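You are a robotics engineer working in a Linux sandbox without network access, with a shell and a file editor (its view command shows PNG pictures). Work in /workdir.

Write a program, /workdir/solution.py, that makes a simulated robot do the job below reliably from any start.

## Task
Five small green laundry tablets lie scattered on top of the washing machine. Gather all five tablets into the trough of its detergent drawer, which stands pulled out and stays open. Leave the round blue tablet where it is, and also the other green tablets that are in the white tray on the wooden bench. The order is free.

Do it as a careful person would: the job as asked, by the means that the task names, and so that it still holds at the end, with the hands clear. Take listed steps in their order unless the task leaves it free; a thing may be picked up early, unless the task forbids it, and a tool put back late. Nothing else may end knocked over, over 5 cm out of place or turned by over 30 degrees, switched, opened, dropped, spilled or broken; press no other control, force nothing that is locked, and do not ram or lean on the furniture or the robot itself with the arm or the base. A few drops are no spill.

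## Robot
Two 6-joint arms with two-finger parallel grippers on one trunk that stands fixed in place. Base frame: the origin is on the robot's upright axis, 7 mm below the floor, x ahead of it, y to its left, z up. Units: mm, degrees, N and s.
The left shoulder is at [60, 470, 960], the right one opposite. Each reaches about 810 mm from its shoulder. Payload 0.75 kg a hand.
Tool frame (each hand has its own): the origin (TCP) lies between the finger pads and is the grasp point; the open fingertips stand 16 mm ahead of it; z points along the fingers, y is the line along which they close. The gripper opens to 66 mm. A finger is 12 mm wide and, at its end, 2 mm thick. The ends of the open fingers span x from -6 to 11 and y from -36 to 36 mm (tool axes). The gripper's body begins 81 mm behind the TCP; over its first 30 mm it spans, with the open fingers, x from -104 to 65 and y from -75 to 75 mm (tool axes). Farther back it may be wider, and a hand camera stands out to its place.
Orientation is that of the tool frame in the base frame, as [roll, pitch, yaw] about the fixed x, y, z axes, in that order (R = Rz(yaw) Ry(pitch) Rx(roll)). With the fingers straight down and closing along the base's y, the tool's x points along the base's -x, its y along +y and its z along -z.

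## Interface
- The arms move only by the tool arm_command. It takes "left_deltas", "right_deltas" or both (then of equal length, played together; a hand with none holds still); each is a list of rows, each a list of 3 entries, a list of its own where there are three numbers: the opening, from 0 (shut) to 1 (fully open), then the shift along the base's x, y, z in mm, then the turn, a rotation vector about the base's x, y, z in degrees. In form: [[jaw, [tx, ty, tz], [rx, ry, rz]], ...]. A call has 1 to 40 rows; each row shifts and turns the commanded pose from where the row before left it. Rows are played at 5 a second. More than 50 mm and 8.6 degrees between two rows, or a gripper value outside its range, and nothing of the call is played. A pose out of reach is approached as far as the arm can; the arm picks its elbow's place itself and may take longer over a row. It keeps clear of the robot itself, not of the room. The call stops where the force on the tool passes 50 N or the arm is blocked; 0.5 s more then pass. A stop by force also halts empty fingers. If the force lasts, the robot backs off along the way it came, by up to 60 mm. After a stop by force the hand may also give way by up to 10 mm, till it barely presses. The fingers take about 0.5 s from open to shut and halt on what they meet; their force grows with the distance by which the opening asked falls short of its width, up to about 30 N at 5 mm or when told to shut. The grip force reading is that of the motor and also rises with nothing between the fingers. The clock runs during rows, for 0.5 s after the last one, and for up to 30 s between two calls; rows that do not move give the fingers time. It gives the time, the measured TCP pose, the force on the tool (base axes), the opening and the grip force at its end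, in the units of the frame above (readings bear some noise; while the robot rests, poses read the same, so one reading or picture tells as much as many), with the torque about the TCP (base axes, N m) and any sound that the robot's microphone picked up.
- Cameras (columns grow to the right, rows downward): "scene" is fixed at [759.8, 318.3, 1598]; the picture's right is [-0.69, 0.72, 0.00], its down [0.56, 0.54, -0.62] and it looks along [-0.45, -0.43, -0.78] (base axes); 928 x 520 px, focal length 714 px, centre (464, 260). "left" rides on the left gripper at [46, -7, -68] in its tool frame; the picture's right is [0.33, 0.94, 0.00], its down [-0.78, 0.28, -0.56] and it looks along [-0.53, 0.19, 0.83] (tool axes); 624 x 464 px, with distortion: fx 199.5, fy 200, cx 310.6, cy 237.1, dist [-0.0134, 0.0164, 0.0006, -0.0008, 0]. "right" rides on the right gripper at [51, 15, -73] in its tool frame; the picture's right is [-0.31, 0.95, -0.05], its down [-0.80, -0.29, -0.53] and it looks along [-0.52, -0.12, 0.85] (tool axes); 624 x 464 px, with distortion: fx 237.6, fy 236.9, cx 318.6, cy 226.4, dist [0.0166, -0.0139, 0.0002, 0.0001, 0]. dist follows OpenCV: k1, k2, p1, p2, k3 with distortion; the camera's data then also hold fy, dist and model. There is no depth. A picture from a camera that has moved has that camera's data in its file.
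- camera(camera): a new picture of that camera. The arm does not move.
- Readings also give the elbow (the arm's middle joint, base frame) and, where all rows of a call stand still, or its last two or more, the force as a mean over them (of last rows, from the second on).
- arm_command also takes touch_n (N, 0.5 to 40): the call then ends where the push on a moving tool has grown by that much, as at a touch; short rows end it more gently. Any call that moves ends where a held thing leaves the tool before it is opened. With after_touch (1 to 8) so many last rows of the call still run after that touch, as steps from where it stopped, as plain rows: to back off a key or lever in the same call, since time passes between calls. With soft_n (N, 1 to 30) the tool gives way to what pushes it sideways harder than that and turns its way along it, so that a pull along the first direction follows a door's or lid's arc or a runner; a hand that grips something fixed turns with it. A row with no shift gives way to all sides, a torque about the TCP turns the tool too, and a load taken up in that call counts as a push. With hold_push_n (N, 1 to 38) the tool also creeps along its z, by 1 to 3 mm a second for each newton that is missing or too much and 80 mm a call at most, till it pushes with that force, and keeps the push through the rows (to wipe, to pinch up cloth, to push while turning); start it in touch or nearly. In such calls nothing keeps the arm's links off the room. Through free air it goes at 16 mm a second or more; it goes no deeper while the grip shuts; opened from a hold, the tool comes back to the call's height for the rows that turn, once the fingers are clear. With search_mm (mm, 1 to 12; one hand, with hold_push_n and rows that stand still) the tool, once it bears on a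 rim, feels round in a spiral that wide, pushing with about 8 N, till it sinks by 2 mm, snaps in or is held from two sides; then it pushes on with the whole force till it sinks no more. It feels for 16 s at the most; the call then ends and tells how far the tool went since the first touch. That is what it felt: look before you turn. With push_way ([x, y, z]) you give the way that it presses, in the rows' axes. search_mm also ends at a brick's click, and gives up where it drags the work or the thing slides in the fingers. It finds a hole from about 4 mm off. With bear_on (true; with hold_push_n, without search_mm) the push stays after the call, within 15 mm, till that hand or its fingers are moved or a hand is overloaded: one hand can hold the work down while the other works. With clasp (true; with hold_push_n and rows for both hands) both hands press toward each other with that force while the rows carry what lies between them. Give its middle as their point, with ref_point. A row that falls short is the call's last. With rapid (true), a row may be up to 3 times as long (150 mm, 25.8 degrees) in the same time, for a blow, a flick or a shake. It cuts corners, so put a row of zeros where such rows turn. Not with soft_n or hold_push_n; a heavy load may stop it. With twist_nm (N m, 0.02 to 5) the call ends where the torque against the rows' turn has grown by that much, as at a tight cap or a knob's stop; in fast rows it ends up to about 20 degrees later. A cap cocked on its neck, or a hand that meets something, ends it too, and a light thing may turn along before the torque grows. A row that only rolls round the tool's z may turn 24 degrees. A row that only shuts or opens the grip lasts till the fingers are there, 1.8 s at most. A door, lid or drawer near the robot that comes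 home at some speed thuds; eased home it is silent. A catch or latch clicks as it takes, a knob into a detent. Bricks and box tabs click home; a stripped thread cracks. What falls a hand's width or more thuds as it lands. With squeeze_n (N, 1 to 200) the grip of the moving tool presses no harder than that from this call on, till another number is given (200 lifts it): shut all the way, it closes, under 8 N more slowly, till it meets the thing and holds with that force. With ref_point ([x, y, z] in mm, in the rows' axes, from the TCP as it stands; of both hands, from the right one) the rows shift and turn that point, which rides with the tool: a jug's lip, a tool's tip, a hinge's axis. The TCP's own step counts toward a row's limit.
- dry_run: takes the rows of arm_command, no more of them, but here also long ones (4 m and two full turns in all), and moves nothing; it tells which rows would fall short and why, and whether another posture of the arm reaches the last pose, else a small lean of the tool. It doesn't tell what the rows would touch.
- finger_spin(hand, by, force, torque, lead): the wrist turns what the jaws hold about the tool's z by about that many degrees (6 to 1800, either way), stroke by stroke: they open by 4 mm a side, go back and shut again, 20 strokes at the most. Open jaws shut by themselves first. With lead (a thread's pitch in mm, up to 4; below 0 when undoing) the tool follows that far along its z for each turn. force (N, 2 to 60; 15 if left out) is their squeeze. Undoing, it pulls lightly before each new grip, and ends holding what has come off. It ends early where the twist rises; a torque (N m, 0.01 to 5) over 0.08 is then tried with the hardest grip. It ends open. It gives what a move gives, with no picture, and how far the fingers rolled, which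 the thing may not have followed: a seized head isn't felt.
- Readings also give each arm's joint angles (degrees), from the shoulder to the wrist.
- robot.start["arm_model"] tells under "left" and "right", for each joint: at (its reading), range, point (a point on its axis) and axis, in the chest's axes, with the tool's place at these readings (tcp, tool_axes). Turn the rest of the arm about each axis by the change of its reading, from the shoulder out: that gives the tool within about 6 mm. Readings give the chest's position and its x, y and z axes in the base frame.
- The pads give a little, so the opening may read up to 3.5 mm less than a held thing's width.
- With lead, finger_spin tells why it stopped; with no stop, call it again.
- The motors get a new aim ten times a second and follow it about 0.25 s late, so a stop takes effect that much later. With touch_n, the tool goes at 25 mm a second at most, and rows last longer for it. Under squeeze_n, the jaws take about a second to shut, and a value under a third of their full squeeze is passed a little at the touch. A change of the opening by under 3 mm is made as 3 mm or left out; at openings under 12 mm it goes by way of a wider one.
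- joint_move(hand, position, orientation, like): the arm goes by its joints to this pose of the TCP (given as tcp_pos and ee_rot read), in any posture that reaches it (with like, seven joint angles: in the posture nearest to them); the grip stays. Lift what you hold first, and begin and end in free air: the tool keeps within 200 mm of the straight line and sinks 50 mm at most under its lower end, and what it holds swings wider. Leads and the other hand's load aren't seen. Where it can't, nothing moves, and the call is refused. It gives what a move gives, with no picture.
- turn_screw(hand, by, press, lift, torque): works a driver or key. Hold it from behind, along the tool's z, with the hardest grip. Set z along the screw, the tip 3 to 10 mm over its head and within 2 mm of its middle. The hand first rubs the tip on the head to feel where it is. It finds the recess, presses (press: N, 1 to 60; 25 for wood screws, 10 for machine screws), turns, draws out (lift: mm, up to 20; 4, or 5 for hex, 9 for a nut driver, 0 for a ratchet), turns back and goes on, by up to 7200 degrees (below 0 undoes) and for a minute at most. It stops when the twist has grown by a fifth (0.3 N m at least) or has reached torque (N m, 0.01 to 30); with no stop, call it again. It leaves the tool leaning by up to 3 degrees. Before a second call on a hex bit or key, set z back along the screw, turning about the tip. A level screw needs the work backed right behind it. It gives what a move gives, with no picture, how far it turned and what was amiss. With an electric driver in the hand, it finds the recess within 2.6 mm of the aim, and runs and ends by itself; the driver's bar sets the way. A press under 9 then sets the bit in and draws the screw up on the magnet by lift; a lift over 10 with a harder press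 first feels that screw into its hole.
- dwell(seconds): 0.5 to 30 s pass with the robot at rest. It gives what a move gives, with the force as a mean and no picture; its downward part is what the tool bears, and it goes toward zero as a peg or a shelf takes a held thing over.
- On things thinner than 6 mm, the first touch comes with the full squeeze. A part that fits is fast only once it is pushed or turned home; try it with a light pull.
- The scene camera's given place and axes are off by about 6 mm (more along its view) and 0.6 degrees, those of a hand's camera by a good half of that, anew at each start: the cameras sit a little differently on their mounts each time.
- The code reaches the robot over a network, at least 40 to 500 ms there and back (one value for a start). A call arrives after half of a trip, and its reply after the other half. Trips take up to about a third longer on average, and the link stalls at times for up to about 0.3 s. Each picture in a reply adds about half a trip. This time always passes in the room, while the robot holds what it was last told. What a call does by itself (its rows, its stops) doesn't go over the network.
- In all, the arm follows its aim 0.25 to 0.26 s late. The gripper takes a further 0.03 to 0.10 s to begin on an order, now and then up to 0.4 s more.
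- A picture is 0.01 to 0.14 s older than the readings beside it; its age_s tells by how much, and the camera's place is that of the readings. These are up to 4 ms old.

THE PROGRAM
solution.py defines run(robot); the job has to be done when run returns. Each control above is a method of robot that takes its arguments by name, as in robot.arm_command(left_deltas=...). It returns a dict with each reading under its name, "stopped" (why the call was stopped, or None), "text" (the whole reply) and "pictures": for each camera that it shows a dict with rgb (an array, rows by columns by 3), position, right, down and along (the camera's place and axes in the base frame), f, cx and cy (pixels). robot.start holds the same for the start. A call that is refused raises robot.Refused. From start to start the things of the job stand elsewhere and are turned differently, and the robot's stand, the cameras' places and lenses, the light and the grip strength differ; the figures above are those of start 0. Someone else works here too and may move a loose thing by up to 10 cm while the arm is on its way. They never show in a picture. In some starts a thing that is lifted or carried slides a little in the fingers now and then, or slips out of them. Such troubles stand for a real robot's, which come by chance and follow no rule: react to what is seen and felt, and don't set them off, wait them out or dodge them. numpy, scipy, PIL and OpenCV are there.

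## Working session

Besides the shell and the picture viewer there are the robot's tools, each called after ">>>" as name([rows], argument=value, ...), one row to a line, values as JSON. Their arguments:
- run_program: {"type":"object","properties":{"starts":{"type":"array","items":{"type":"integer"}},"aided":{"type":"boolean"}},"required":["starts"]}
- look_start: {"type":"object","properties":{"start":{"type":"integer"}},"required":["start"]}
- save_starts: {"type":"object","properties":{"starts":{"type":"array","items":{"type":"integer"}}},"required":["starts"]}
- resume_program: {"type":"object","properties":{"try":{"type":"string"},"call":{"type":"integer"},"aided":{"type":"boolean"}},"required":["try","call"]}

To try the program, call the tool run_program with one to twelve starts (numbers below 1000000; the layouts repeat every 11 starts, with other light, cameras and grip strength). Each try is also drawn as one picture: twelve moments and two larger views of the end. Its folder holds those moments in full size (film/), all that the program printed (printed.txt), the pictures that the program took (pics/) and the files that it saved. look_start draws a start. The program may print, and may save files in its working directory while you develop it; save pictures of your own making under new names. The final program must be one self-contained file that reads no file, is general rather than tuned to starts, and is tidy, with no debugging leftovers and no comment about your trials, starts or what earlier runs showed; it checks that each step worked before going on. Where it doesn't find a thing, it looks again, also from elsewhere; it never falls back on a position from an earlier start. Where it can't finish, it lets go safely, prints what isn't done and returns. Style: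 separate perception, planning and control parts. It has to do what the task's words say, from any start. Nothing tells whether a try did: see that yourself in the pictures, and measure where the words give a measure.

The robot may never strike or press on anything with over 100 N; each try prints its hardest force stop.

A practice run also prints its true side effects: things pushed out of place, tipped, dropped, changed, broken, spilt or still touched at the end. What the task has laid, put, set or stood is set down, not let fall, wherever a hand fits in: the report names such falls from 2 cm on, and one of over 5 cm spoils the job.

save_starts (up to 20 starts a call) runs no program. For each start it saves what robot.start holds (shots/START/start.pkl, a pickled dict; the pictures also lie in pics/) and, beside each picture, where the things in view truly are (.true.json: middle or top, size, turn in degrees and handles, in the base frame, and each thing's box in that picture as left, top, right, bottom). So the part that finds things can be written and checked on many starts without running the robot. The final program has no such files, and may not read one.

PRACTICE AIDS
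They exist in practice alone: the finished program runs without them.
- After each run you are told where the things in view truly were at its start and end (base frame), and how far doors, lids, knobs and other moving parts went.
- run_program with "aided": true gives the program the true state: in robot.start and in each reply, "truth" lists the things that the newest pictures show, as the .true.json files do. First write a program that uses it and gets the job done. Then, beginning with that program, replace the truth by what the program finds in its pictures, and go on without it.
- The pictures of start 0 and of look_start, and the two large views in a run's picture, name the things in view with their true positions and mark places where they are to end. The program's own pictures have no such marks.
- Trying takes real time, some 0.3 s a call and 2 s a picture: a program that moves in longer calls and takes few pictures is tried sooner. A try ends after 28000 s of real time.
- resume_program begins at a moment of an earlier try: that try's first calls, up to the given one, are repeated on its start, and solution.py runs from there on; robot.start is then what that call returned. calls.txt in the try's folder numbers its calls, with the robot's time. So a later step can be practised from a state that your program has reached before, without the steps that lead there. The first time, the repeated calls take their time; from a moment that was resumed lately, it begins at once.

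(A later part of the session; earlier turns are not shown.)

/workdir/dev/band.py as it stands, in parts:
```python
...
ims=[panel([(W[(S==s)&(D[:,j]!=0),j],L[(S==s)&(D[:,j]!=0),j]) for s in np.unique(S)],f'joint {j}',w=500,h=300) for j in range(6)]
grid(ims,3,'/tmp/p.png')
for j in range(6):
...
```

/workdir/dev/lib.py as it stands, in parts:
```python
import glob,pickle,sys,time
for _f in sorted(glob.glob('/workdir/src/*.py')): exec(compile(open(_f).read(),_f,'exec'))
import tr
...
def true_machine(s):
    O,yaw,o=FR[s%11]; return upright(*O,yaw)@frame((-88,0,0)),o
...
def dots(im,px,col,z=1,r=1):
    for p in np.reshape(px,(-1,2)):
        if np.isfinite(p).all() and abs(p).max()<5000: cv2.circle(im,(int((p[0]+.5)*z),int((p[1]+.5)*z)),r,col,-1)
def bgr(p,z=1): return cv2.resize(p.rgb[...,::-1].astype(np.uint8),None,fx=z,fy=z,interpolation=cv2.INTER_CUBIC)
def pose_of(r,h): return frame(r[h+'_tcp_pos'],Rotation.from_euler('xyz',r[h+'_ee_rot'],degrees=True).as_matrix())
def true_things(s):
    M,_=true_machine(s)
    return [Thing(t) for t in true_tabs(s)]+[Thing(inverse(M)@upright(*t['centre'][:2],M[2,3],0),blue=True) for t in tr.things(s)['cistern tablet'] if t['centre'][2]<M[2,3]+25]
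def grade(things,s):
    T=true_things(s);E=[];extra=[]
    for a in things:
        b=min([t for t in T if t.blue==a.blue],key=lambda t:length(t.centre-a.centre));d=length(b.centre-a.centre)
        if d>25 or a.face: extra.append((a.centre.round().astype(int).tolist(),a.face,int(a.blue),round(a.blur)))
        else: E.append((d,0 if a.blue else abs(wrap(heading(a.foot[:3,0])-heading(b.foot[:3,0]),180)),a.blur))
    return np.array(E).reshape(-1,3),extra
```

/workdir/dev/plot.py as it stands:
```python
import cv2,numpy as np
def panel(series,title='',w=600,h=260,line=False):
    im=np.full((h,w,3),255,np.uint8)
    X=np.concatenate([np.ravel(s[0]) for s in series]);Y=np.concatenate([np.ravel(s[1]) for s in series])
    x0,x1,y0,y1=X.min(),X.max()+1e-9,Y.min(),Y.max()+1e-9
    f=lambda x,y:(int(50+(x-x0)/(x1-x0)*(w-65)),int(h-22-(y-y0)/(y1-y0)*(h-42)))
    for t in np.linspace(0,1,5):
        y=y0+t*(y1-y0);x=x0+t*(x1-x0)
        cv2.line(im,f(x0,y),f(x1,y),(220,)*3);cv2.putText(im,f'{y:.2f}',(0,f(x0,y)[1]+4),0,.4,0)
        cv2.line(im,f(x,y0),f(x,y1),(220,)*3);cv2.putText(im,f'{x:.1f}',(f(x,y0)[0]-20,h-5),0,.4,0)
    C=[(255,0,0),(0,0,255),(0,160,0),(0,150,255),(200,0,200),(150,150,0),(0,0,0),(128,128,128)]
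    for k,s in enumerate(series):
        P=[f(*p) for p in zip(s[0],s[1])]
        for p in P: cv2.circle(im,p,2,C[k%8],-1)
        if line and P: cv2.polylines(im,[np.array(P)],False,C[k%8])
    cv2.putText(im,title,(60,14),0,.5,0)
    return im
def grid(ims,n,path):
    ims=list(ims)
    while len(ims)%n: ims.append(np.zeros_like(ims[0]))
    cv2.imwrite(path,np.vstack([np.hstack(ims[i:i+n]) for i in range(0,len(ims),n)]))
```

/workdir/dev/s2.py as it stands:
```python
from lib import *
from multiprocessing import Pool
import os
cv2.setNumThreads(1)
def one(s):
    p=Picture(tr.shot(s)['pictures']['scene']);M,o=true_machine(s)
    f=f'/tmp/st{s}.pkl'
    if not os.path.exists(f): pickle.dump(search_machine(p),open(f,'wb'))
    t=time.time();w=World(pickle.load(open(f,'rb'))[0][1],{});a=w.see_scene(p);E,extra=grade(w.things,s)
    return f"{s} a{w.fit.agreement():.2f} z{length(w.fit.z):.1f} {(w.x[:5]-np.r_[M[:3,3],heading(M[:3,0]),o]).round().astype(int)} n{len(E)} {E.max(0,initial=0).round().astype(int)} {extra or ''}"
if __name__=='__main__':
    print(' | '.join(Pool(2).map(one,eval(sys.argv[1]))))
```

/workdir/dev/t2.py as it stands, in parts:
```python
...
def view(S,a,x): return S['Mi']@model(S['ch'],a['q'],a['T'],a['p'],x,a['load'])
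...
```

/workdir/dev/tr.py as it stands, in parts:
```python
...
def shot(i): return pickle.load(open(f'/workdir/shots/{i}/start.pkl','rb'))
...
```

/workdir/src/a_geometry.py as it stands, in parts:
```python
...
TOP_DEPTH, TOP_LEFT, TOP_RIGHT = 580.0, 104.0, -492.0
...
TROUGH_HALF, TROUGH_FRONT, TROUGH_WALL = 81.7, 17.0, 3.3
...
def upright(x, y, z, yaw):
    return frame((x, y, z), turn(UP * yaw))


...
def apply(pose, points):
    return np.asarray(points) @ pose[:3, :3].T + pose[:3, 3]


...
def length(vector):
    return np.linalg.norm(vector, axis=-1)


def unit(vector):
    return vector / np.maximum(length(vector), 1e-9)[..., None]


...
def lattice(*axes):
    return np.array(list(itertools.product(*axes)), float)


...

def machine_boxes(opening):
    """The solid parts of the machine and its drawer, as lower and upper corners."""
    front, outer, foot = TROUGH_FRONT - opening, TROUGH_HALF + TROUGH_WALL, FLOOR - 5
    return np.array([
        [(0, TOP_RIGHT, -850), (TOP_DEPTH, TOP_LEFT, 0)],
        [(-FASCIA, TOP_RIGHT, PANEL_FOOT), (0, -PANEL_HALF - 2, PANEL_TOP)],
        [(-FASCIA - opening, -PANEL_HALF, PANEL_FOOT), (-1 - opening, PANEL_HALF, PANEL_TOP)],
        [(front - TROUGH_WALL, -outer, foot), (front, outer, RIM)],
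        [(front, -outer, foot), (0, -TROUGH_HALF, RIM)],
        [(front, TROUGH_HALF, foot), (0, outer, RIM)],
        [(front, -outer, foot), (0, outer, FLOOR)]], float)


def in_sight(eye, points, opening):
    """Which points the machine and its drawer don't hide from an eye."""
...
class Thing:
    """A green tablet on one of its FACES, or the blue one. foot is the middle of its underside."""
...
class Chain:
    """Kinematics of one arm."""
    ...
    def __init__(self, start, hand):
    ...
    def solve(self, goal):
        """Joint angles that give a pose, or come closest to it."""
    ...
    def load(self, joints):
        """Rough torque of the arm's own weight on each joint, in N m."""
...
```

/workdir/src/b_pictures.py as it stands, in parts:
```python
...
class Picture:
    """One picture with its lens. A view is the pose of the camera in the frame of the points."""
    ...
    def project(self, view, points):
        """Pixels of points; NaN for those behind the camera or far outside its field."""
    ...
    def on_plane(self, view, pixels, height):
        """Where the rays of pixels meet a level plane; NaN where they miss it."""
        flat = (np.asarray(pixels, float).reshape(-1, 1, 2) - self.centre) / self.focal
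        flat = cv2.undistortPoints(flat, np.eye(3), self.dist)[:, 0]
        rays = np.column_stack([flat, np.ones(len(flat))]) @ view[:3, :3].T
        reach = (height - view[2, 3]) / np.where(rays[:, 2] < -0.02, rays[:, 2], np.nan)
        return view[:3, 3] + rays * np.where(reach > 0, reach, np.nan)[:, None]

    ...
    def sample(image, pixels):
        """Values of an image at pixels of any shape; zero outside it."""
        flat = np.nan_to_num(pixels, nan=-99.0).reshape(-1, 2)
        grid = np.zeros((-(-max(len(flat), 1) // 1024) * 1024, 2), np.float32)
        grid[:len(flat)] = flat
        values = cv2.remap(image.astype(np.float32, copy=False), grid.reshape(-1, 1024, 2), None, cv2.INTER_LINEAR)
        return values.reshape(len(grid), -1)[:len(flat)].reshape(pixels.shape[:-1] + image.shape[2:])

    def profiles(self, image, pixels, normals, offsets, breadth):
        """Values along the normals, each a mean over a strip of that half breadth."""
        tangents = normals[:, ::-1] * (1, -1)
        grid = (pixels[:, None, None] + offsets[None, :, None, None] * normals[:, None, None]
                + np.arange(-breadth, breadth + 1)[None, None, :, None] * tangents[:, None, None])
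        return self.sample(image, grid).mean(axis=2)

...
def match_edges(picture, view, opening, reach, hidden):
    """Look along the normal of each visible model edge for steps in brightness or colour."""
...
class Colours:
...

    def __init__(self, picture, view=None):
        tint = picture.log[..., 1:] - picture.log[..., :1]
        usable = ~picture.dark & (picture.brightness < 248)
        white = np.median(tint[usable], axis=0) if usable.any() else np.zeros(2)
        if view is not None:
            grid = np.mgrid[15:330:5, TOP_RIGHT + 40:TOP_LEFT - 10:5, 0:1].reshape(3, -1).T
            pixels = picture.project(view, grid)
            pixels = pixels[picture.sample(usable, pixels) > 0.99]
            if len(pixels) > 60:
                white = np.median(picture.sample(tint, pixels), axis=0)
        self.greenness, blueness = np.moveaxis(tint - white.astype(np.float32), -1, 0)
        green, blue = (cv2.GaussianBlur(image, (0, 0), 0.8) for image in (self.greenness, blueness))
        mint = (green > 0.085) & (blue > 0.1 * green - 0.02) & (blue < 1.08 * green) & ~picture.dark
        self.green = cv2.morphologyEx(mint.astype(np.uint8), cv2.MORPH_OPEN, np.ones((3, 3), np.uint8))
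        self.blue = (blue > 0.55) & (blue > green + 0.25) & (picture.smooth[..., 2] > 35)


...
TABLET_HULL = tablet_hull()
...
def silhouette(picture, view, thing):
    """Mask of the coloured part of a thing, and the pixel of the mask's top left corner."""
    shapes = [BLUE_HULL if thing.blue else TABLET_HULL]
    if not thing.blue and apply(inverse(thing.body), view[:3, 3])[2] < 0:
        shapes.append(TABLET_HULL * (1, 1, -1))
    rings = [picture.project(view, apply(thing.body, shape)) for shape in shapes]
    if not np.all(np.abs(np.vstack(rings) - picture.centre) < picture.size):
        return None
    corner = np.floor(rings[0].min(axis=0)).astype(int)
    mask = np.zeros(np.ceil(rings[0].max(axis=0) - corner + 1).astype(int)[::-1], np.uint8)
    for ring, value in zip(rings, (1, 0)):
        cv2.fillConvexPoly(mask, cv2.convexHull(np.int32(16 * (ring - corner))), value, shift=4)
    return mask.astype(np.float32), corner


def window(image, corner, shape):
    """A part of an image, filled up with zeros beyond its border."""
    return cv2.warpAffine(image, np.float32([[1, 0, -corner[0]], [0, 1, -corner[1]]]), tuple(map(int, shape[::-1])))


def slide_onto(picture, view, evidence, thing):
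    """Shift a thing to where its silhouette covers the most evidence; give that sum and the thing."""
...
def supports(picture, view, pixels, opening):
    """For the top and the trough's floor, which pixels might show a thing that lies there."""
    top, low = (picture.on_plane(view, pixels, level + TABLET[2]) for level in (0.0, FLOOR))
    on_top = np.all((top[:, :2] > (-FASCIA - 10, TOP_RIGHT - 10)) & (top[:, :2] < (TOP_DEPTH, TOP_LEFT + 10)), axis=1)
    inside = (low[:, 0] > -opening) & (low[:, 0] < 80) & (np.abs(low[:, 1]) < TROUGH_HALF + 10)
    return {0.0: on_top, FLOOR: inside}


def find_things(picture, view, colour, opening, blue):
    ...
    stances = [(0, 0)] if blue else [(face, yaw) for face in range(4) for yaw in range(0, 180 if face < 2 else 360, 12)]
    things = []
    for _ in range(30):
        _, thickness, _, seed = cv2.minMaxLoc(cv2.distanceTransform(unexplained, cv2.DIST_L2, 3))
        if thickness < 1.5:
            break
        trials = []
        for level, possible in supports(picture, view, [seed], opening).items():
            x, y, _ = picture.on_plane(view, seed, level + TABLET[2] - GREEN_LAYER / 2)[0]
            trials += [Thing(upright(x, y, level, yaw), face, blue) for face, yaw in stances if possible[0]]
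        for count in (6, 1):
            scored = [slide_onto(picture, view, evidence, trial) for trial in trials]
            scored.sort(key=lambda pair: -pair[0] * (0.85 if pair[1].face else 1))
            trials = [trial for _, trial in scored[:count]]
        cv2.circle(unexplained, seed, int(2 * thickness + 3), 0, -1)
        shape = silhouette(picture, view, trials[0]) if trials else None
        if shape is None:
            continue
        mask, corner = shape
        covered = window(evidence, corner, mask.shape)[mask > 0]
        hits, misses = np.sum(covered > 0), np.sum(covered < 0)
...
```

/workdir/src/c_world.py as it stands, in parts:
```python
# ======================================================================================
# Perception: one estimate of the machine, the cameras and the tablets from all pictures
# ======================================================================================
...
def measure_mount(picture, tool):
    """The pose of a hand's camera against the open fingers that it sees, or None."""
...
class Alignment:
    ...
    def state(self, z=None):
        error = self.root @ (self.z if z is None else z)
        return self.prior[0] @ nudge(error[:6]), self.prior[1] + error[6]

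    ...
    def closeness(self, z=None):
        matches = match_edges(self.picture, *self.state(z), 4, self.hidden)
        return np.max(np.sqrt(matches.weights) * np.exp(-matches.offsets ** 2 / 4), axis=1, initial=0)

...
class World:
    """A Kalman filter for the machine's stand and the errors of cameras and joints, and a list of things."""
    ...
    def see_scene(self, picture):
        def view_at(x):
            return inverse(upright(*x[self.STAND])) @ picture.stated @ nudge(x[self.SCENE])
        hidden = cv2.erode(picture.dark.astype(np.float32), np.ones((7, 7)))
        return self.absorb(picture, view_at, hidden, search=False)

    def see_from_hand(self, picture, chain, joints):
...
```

```bash
cd /workdir/dev && cat > s3.py <<'E'
from lib import *
rows=[]
for s in eval(sys.argv[1]):
    p=Picture(tr.shot(s)['pictures']['scene']);w=World(pickle.load(open(f'/tmp/st{s}.pkl','rb'))[0][1],{});w.see_scene(p);v=w.fit.state()[0];c=w.fit.colours
    for t in true_things(s):
        px=p.project(v,t.centre);k=(px-20).astype(int)
        im=cv2.resize(window(bgr(p),k,(40,40)),None,fx=3,fy=3,interpolation=2)
        m=cv2.resize(window((c.blue if t.blue else c.green).astype(np.uint8),k,(40,40)),None,fx=3,fy=3,interpolation=0)
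        cv2.drawContours(im,cv2.findContours(m,1,1)[0],-1,(0,0,255));cv2.putText(im,str(s),(0,12),0,.4,(255,0,0));rows.append(im)
    t=true_things(s)[2];print(s,p.sample(p.smooth,p.project(v,np.array([t.centre+UP*8,(330,-100,0),(20,-420,0)]))).round().tolist(),p.sample(c.greenness,p.project(v,t.centre+UP*8)).round(2).tolist())
grid(rows,12,'/tmp/p.png')
E
python s3.py "[3,5,15,23,27,31,39,40,45,57,46,14]"
```

```text
3 [[202.0, 203.0, 168.0], [243.0, 224.0, 189.0], [255.0, 228.0, 199.0]] 0.0
5 [[215.0, 213.0, 207.0], [254.0, 254.0, 254.0], [254.0, 253.0, 254.0]] 0.0
15 [[132.0, 169.0, 140.0], [207.0, 214.0, 187.0], [208.0, 216.0, 188.0]] 0.20000000298023224
23 [[169.0, 207.0, 188.0], [207.0, 209.0, 200.0], [213.0, 216.0, 207.0]] 0.18000000715255737
27 [[123.0, 151.0, 136.0], [197.0, 185.0, 179.0], [196.0, 185.0, 181.0]] 0.25
31 [[171.0, 193.0, 180.0], [232.0, 211.0, 207.0], [239.0, 218.0, 218.0]] 0.20999999344348907
39 [[144.0, 169.0, 152.0], [235.0, 221.0, 222.0], [227.0, 213.0, 214.0]] 0.20999999344348907
40 [[149.0, 177.0, 178.0], [175.0, 173.0, 179.0], [178.0, 177.0, 184.0]] 0.17000000178813934
45 [[152.0, 177.0, 157.0], [175.0, 171.0, 164.0], [177.0, 172.0, 164.0]] 0.17000000178813934
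57 [[128.0, 175.0, 153.0], [0.0, 0.0, 0.0], [195.0, 197.0, 190.0]] 0.28999999165534973
46 [[144.0, 166.0, 138.0], [89.0, 118.0, 28.0], [220.0, 204.0, 185.0]] 0.2199999988079071
14 [[135.0, 156.0, 136.0], [203.0, 192.0, 185.0], [199.0, 187.0, 179.0]] 0.20000000298023224
```

View /tmp/p.png

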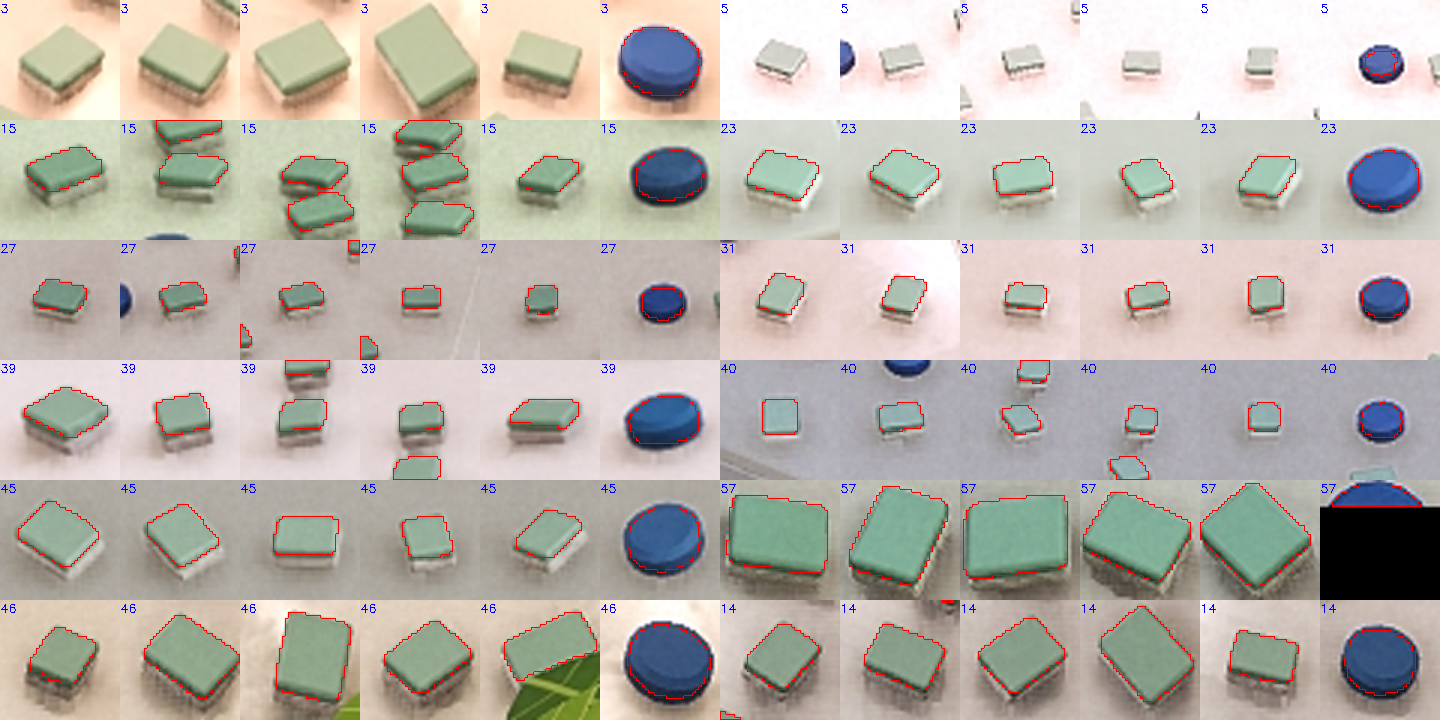

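```bash
cd /workdir && python - <<'E'
b=open('src/b_pictures.py').read()
i=b.index('    def __init__(self, picture, view=None)');j=b.index('        green, blue = (cv2')
b=b[:i]+'''    def __init__(self, picture, view):
        tint = picture.log[..., 1:] - picture.log[..., :1]
        pixels = picture.project(view, lattice(range(10, 330, 5), np.arange(TOP_RIGHT + 40, TOP_LEFT - 10, 5), [0]))
        pixels = pixels[picture.sample(~picture.dark, pixels) > 0.99]

        def white_among(chosen, otherwise):
            on_top = pixels[picture.sample(chosen, pixels) > 0.99]
            enough = len(on_top) > 60 + 0.2 * len(pixels)
            return np.median(picture.sample(tint, on_top), axis=0) if enough else otherwise

        # Glare washes the colour cast out, so the brightest parts get a white of their own.
        moderate = ~picture.dark & (picture.brightness < 228)
        white = white_among(moderate, np.median(tint[moderate], axis=0) if moderate.any() else np.zeros(2))
        glare = np.interp(picture.brightness, (212, 240), (0, 1))[..., None]
        white = white + glare * (white_among(picture.brightness > 228, 0.7 * white) - white)
        self.greenness, blueness = np.moveaxis(tint - white.astype(np.float32), -1, 0)
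'''+b[j:]
b=b.replace('''        mint = (green > 0.085) & (blue > 0.1 * green - 0.02) & (blue < 1.08 * green) & ~picture.dark
''','''        mint = ((green > 0.08) & (blue > 0.1 * green - 0.02) & (blue < 1.08 * green)
                & ~picture.dark & (picture.smooth[..., 0] < 232))
''')
b=b.replace('''    inside = (low[:, 0] > -opening) & (low[:, 0] < 80) & (np.abs(low[:, 1]) < TROUGH_HALF + 10)
''','''    inside = (low[:, 0] > TROUGH_FRONT - opening) & (np.abs(low[:, 1]) < TROUGH_HALF)
    inside[inside] = in_sight(view[:3, 3], low[inside], opening)
''')
open('src/b_pictures.py','w').write(b)
a=open('src/a_geometry.py').read()
print(a[a.index('def machine_boxes'):a.index('FACES')])
E
cd dev && cat > s4.py <<'E'
from lib import *
import lib
s=23
p=Picture(tr.shot(s)['pictures']['scene']);w=World(pickle.load(open(f'/tmp/st{s}.pkl','rb'))[0][1],{});w.see_scene(p);v=w.fit.state()[0];c=w.fit.colours
ev=np.where(c.green,1,p.shaded-1).astype(np.float32)
for t in true_things(s)[:5]:
    sc,u=slide_onto(p,v,ev,t);m,k=silhouette(p,v,u);cov=window(ev,k,m.shape)[m>0];print(sc,m.sum(),cv2.contourArea(cv2.convexHull(p.project(v,apply(u.body,TABLET_HULL)).astype(np.float32))),(cov>0).sum(),window(c.green,k-3,np.add(m.shape,6)).sum())
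print(grade(w.things,s))
E
python s4.py
```

```text
def machine_boxes(opening):
    """The solid parts of the machine and its drawer, as lower and upper corners."""
    front, outer, foot = TROUGH_FRONT - opening, TROUGH_HALF + TROUGH_WALL, FLOOR - 5
    return np.array([
        [(0, TOP_RIGHT, -850), (TOP_DEPTH, TOP_LEFT, 0)],
        [(-FASCIA, TOP_RIGHT, PANEL_FOOT), (0, -PANEL_HALF - 2, PANEL_TOP)],
        [(-FASCIA - opening, -PANEL_HALF, PANEL_FOOT), (-1 - opening, PANEL_HALF, PANEL_TOP)],
        [(front - TROUGH_WALL, -outer, foot), (front, outer, RIM)],
        [(front, -outer, foot), (0, -TROUGH_HALF, RIM)],
        [(front, TROUGH_HALF, foot), (0, outer, RIM)],
        [(front, -outer, foot), (0, outer, FLOOR)]], float)


def in_sight(eye, points, opening):
    """Which points the machine and its drawer don't hide from an eye."""
    boxes = machine_boxes(opening)
    boxes[:3] += [[0.5, 2, 2], [-2, -2, -4]]
    rays = unit(eye - points)[:, None, None] + 1e-9
    reach = (boxes[None] - points[:, None, None]) / rays
    enter, leave = reach.min(axis=2).max(axis=2), reach.max(axis=2).min(axis=2)
    return ~((leave > np.maximum(enter, 5.0)) & (enter < length(eye - points)[:, None])).any(axis=1)



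212.3749542236328 335.0 301.4073817390017 277 277
192.9999542236328 289.0 265.78485864121467 247 247
152.24996948242188 250.0 221.55313834385015 206 206
129.6249542236328 207.0 181.81284351134673 173 173
155.49996948242188 247.0 215.6249419042142 206 206
(array([[ 1.8,  1.4,  7.7],
       [ 2.1,  0.8,  7.6],
       [ 3.8,  0.4,  9.7],
       [ 2.7,  1.6, 10. ],
       [ 1.2,  1.1,  9.3]]), [])
```

```bash
cd /workdir && python - <<'E'
b=open('src/b_pictures.py').read()
b=b.replace('''        cv2.fillConvexPoly(mask, cv2.convexHull(np.int32(16 * (ring - corner))), value, shift=4)
''','''        inner = ring - 0.7 * unit(ring - ring.mean(axis=0))
        cv2.fillConvexPoly(mask, cv2.convexHull(np.int32(16 * (inner - corner))), value, shift=4)
''')
open('src/b_pictures.py','w').write(b)
s=open('dev/s2.py').read()
s=s.replace('    return f"{s} a','    if len(E)==6 and not extra and a: return ""\n    return f"{s} a').replace("' | '.join(Pool(2).map(one,eval(sys.argv[1])))","'\\n'.join(filter(None,Pool(2).map(one,eval(sys.argv[1]))))")
open('dev/s2.py','w').write(s)
E
cd dev; time OMP_NUM_THREADS=1 python s2.py "range(60)"
```

```text
5 a0.78 z1.1 [-15  13  -1   0  -1] n1 [ 6  0 17] 
15 a0.65 z2.3 [ 0  7 -5  1  0] n4 [ 8  2 15] [([173, -288, 18], 3, 0, 12)]
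31 a0.73 z1.1 [-2  9  1  1  1] n5 [ 6  2 14] [([67, -20, 18], 3, 0, 11)]
40 a0.77 z0.9 [-2  7 -3  1 -4] n5 [ 4  3 12] 
46 a0.84 z0.6 [-15  -6   1  -1   4] n5 [4 2 9] [([233, -255, 14], 2, 0, 4)]
57 a0.82 z1.2 [ 2  9 -1  0  2] n5 [2 1 3] 
real	0m22.085s
user	0m40.562s
sys	0m0.563s
```

```bash
cd /workdir && python - <<'E'
b=open('src/b_pictures.py').read()
b=b.replace('''            x, y, _ = picture.on_plane(view, seed, level + TABLET[2] - GREEN_LAYER / 2)[0]
            trials += [Thing(upright(x, y, level, yaw), face, blue) for face, yaw in stances if possible[0]]
''','''            place = picture.on_plane(view, seed, level + TABLET[2] - GREEN_LAYER / 2)[0]
            close_up = length(place - view[:3, 3]) < 1.2 * picture.focal[0]
            trials += [Thing(upright(*place[:2], level, yaw), face, blue) for face, yaw in stances
                       if possible[0] and (close_up or not face)]
''').replace('(0.85 if pair','(0.8 if pair')
open('src/b_pictures.py','w').write(b)
E
cd dev; cat > h1.py <<'E'
from lib import *
from multiprocessing import Pool
cv2.setNumThreads(1)
def one(s):
    st,log=pickle.load(open(f'../runs/006_start{s}/log.pkl','rb')); M,o=true_machine(s);out=[]
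    mounts={h:measure_mount(Picture(st['pictures'][h]),pose_of(st,h)) for h in HANDS};ch={h:Chain(st,h) for h in HANDS}
    w=World(pickle.load(open(f'/tmp/st{s}.pkl','rb'))[0][1],mounts);w.see_scene(Picture(st['pictures']['scene']));t=time.time()
    for k,(h,_,_,r) in enumerate(log):
        if h not in r['pictures'] or k%2: continue
        a=w.see_from_hand(Picture(r['pictures'][h]),ch[h],ch[h].solve(pose_of(r,h)));E,extra=grade(w.things,s)
        out.append(f"{k}{h[0]} a{a:.2f} z{length(w.fit.z):.1f} o{w.opening-o:.0f} n{len(E)} {E[:,0].max(initial=0):.0f} {extra or ''}")
    return f'{s} {time.time()-t:.0f}s: '+'| '.join(out)
if __name__=='__main__':
    print('\n'.join(Pool(2).map(one,(0,8,14,21))))
E
OMP_NUM_THREADS=1 python h1.py
```

```text
0 10s: 0l a0.68 z2.5 o0 n6 6 | 2l a0.64 z1.7 o-16 n6 6 | 4l a0.73 z0.8 o-16 n6 5 | 6l a0.71 z0.5 o-16 n6 2 | 8l a0.72 z0.7 o-17 n6 1 | 10l a0.82 z1.1 o-17 n6 1 | 12l a0.82 z1.1 o-17 n6 3 | 14l a0.83 z0.1 o-17 n6 1 | 16l a0.86 z1.1 o-17 n6 1 | 18l a0.84 z0.6 o-17 n6 1 | 20l a0.82 z0.6 o-17 n6 4 | 22l a0.83 z0.2 o-17 n6 6 | 24r a0.77 z1.4 o-17 n6 6 | 26r a0.54 z2.2 o-16 n6 6 | 28r a0.71 z1.2 o-16 n6 7 | 30r a0.80 z0.8 o-16 n6 6 | 32r a0.80 z1.1 o-16 n6 6 | 34r a0.80 z1.0 o-16 n6 4 | 36r a0.71 z1.2 o-16 n6 6 | 38r a0.75 z0.9 o-16 n6 6 | 40r a0.79 z0.7 o-16 n6 4 | 42r a0.84 z0.8 o-16 n6 4 | 44r a0.86 z0.6 o-16 n6 4 | 46r a0.89 z0.7 o-16 n6 3 | 48r a0.68 z1.4 o-16 n6 6 
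8 8s: 0l a0.69 z2.9 o0 n6 5 | 2l a0.69 z1.1 o0 n6 5 | 4l a0.77 z0.9 o0 n6 5 | 6l a0.68 z0.5 o0 n6 4 | 8l a0.76 z0.6 o0 n6 4 | 10l a0.82 z1.2 o0 n6 4 | 12l a0.83 z0.4 o0 n6 3 | 14l a0.76 z1.0 o0 n6 5 | 16l a0.84 z0.6 o0 n6 5 | 18l a0.86 z0.6 o0 n6 3 | 20l a0.77 z0.4 o0 n6 3 | 22l a0.79 z0.7 o0 n6 3 | 24r a0.80 z1.8 o0 n6 3 | 26r a0.74 z1.3 o0 n6 3 | 28r a0.78 z0.7 o0 n6 3 | 30r a0.83 z0.4 o0 n6 3 | 32r a0.82 z0.5 o0 n6 3 | 34r a0.70 z0.7 o0 n6 3 | 36r a0.82 z0.9 o0 n6 3 | 38r a0.70 z1.0 o0 n6 3 | 40r a0.76 z0.6 o0 n6 3 | 42r a0.82 z0.4 o0 n6 3 | 44r a0.86 z0.5 o0 n6 3 | 46r a0.82 z0.9 o0 n6 3 | 48r a0.81 z0.9 o0 n6 3 
14 15s: 0l a0.58 z2.3 o6 n6 10 | 2l a0.50 z3.4 o5 n6 10 | 4l a0.57 z2.6 o5 n6 9 | 6l a0.59 z1.5 o5 n6 9 | 8l a0.57 z2.2 o5 n5 9 | 10l a0.63 z1.5 o6 n6 5 | 12l a0.69 z1.5 o5 n6 5 | 14l a0.56 z0.8 o5 n6 5 | 16l a0.77 z2.3 o5 n6 4 | 18l a0.73 z1.9 o5 n6 3 | 20l a0.55 z1.4 o5 n6 3 | 22l a0.56 z1.7 o5 n6 3 | 24r a0.64 z1.0 o1 n6 10 | 26r a0.73 z3.5 o2 n6 10 | 28r a0.72 z2.2 o1 n6 8 | 30r a0.79 z1.0 o1 n6 8 | 32r a0.79 z2.2 o0 n6 8 | 34r a0.62 z1.1 o0 n6 6 | 36r a0.76 z1.6 o0 n6 6 | 38r a0.63 z0.7 o0 n6 4 | 40r a0.77 z1.3 o-0 n6 4 | 42r a0.82 z2.0 o-0 n6 3 | 44r a0.84 z1.2 o-0 n6 3 | 46r a0.78 z2.2 o-1 n6 3 | 48r a0.78 z1.4 o-1 n6 3 
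21 9s: 0l a0.66 z2.0 o4 n6 8 | 2l a0.54 z2.5 o2 n6 8 | 4l a0.59 z2.4 o2 n6 8 | 6l a0.59 z2.1 o2 n6 8 | 8l a0.62 z2.3 o1 n5 7 | 10l a0.78 z1.3 o1 n6 5 | 12l a0.83 z1.1 o1 n6 5 | 14l a0.86 z0.9 o1 n6 5 | 16l a0.82 z0.9 o1 n6 5 | 18l a0.80 z1.2 o1 n6 2 | 20l a0.80 z0.5 o1 n6 3 | 22l a0.87 z0.5 o1 n6 3 | 24r a0.81 z1.0 o1 n6 2 | 26r a0.57 z0.9 o1 n6 2 | 28r a0.69 z1.0 o1 n6 1 | 30r a0.87 z0.8 o1 n6 2 | 32r a0.84 z0.4 o1 n6 1 | 34r a0.81 z0.9 o1 n6 1 | 36r a0.79 z0.7 o1 n6 1 | 38r a0.76 z0.3 o1 n6 1 | 40r a0.73 z0.9 o1 n6 1 | 42r a0.80 z1.2 o1 n6 1 | 44r a0.88 z0.7 o1 n6 1 | 46r a0.84 z0.8 o1 n5 1 | 48r a0.79 z1.2 o1 n6 4 
```

```bash
cd /workdir/dev; cat >> lib.py <<'E'
def overlay(fit,z=1):
    p=fit.picture;v,o=fit.state();im=bgr(p,z);m=match_edges(p,v,o,4,fit.hidden);c=fit.closeness()
    dots(im,m.pixels[c>.4],(0,160,0),z);dots(im,m.pixels[c<=.4],(0,0,255),z)
    for t in fit.things:
        px=p.project(v,apply(t.body,BLUE_HULL if t.blue else TABLET_HULL))
        if np.isfinite(px).all(): cv2.polylines(im,[cv2.convexHull(np.int32((px+.5)*z))],True,(0,0,255) if t.face else (255,0,255))
    return im
E
cat > h2.py <<'E'
from lib import *
ims=[]
for s,K in ((0,(0,2)),(14,(0,2))):
    st,log=pickle.load(open(f'../runs/006_start{s}/log.pkl','rb')); M,o=true_machine(s);out=[]
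    mounts={h:measure_mount(Picture(st['pictures'][h]),pose_of(st,h)) for h in HANDS};ch={h:Chain(st,h) for h in HANDS}
    w=World(pickle.load(open(f'/tmp/st{s}.pkl','rb'))[0][1],mounts);w.see_scene(Picture(st['pictures']['scene']));t=time.time()
    for k in K:
        h,_,_,r=log[k];a=w.see_from_hand(Picture(r['pictures'][h]),ch[h],ch[h].solve(pose_of(r,h)));ims.append(overlay(w.fit,1.3));print(w.fit.root.diagonal(),w.fit.z,w.fit.doubt)
grid(ims,2,'/tmp/p.png')
E
python h2.py; grep -i drawer ../runs/006_start0/*.txt | head -3
```

```text
[10.8  9.2  9.3  1.8  2.   1.8  1.7] [ 1.5 -0.5 -0.   1.6 -0.3 -0.4 -0.9] 11.017095240135218
[ 8.2  6.2  6.3  1.6  1.6  2.1 15.1] [ 0.9  0.   0.2  0.  -0.6 -0.8 -1.1] 10.405561512666187
[11.1  9.4  9.2  1.8  2.1  1.8  2.2] [-0.7  1.1 -1.2  0.4  1.2  0.5  0.8] 12.076926025592744
[2.5 2.2 1.7 0.4 0.4 0.5 1.4] [ 0.4 -3.1  0.3  0.8  0.4  0.5  0.9] 3.1795272117869096
```

View /tmp/p.png

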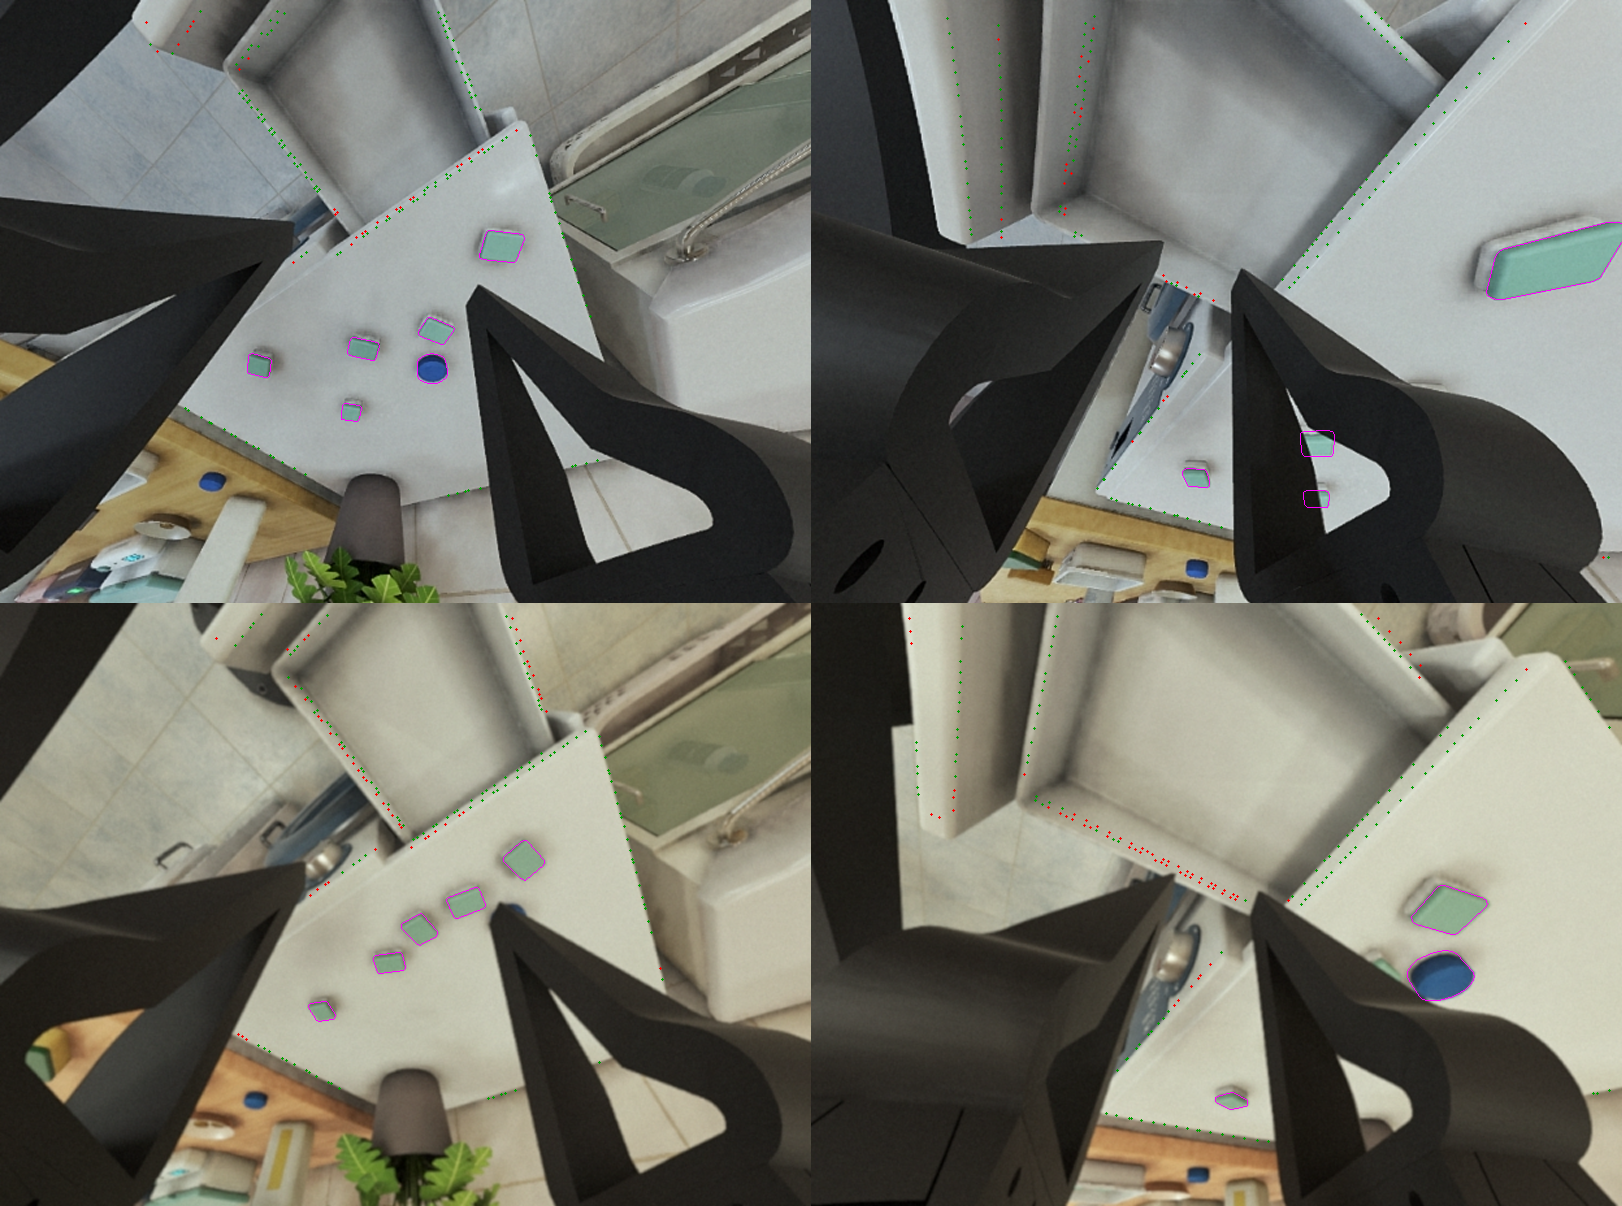

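```bash
cd /workdir/dev; mkdir -p /tmp/o && sed 's#/workdir/src/#/workdir/old/src1/#' lib.py > /tmp/o/lib.py && cp t2.py tr.py plot.py /tmp/o/ && cat > /tmp/o/ref.py <<'E'
from t2 import *
X=pickle.load(open('cal.pkl','rb'))
pickle.dump({(S['s'],a['k']):view(S,a,x) for S,x in zip(sets,X) for a in S['V']},open('ref.pkl','wb'))
E
python /tmp/o/ref.py; cat > e1.py <<'E'
from lib import *
REF=pickle.load(open('ref.pkl','rb'));acc={}
off=np.arange(-8,8.1,.5)
for s in (0,8,14,21):
    st,log=pickle.load(open(f'../runs/006_start{s}/log.pkl','rb')); M,o=true_machine(s)
    for k,(h,_,_,r) in enumerate(log):
        if (s,k) not in REF: continue
        p=Picture(r['pictures'][h]);v=REF[s,k];m=match_edges(p,v,o,4,cv2.dilate(p.shaded,np.ones((15,15))));e=m.edges
        side=np.where(abs(e.ways[:,:1])>.5,[0,1,0],[1,0,0]); side=np.where(np.isin(e.lines,(1,12,16))[:,None],UP,side)
        n=m.normals*np.sign(np.sum((p.project(v,e.at(o)+side)-m.pixels)*m.normals,1))[:,None]
        g=np.gradient(p.profiles(p.log,m.pixels,n,off,4).mean(2),.5,axis=1)
        for l in set(e.lines): acc.setdefault(l,[]).append(np.median(g[e.lines==l],0))
ims=[]
for l in sorted(acc):
    A=np.array(acc[l]);a=np.clip(A/.06,-1,1);im=(255*np.dstack([1-np.maximum(a,0),1-abs(a),1+np.minimum(a,0)])).astype(np.uint8);im=cv2.resize(im,(165,330),interpolation=0);im[::5,82]=0;im[:,0]=0;im[0]=0
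    cv2.putText(im,f'{l} {FINE_EDGES.points[FINE_EDGES.lines==l].mean(0).round().astype(int)}',(2,14),0,.42,0);ims.append(im)
grid(ims,9,'/tmp/p.png')
E
python e1.py
```

```text
(no output)
```

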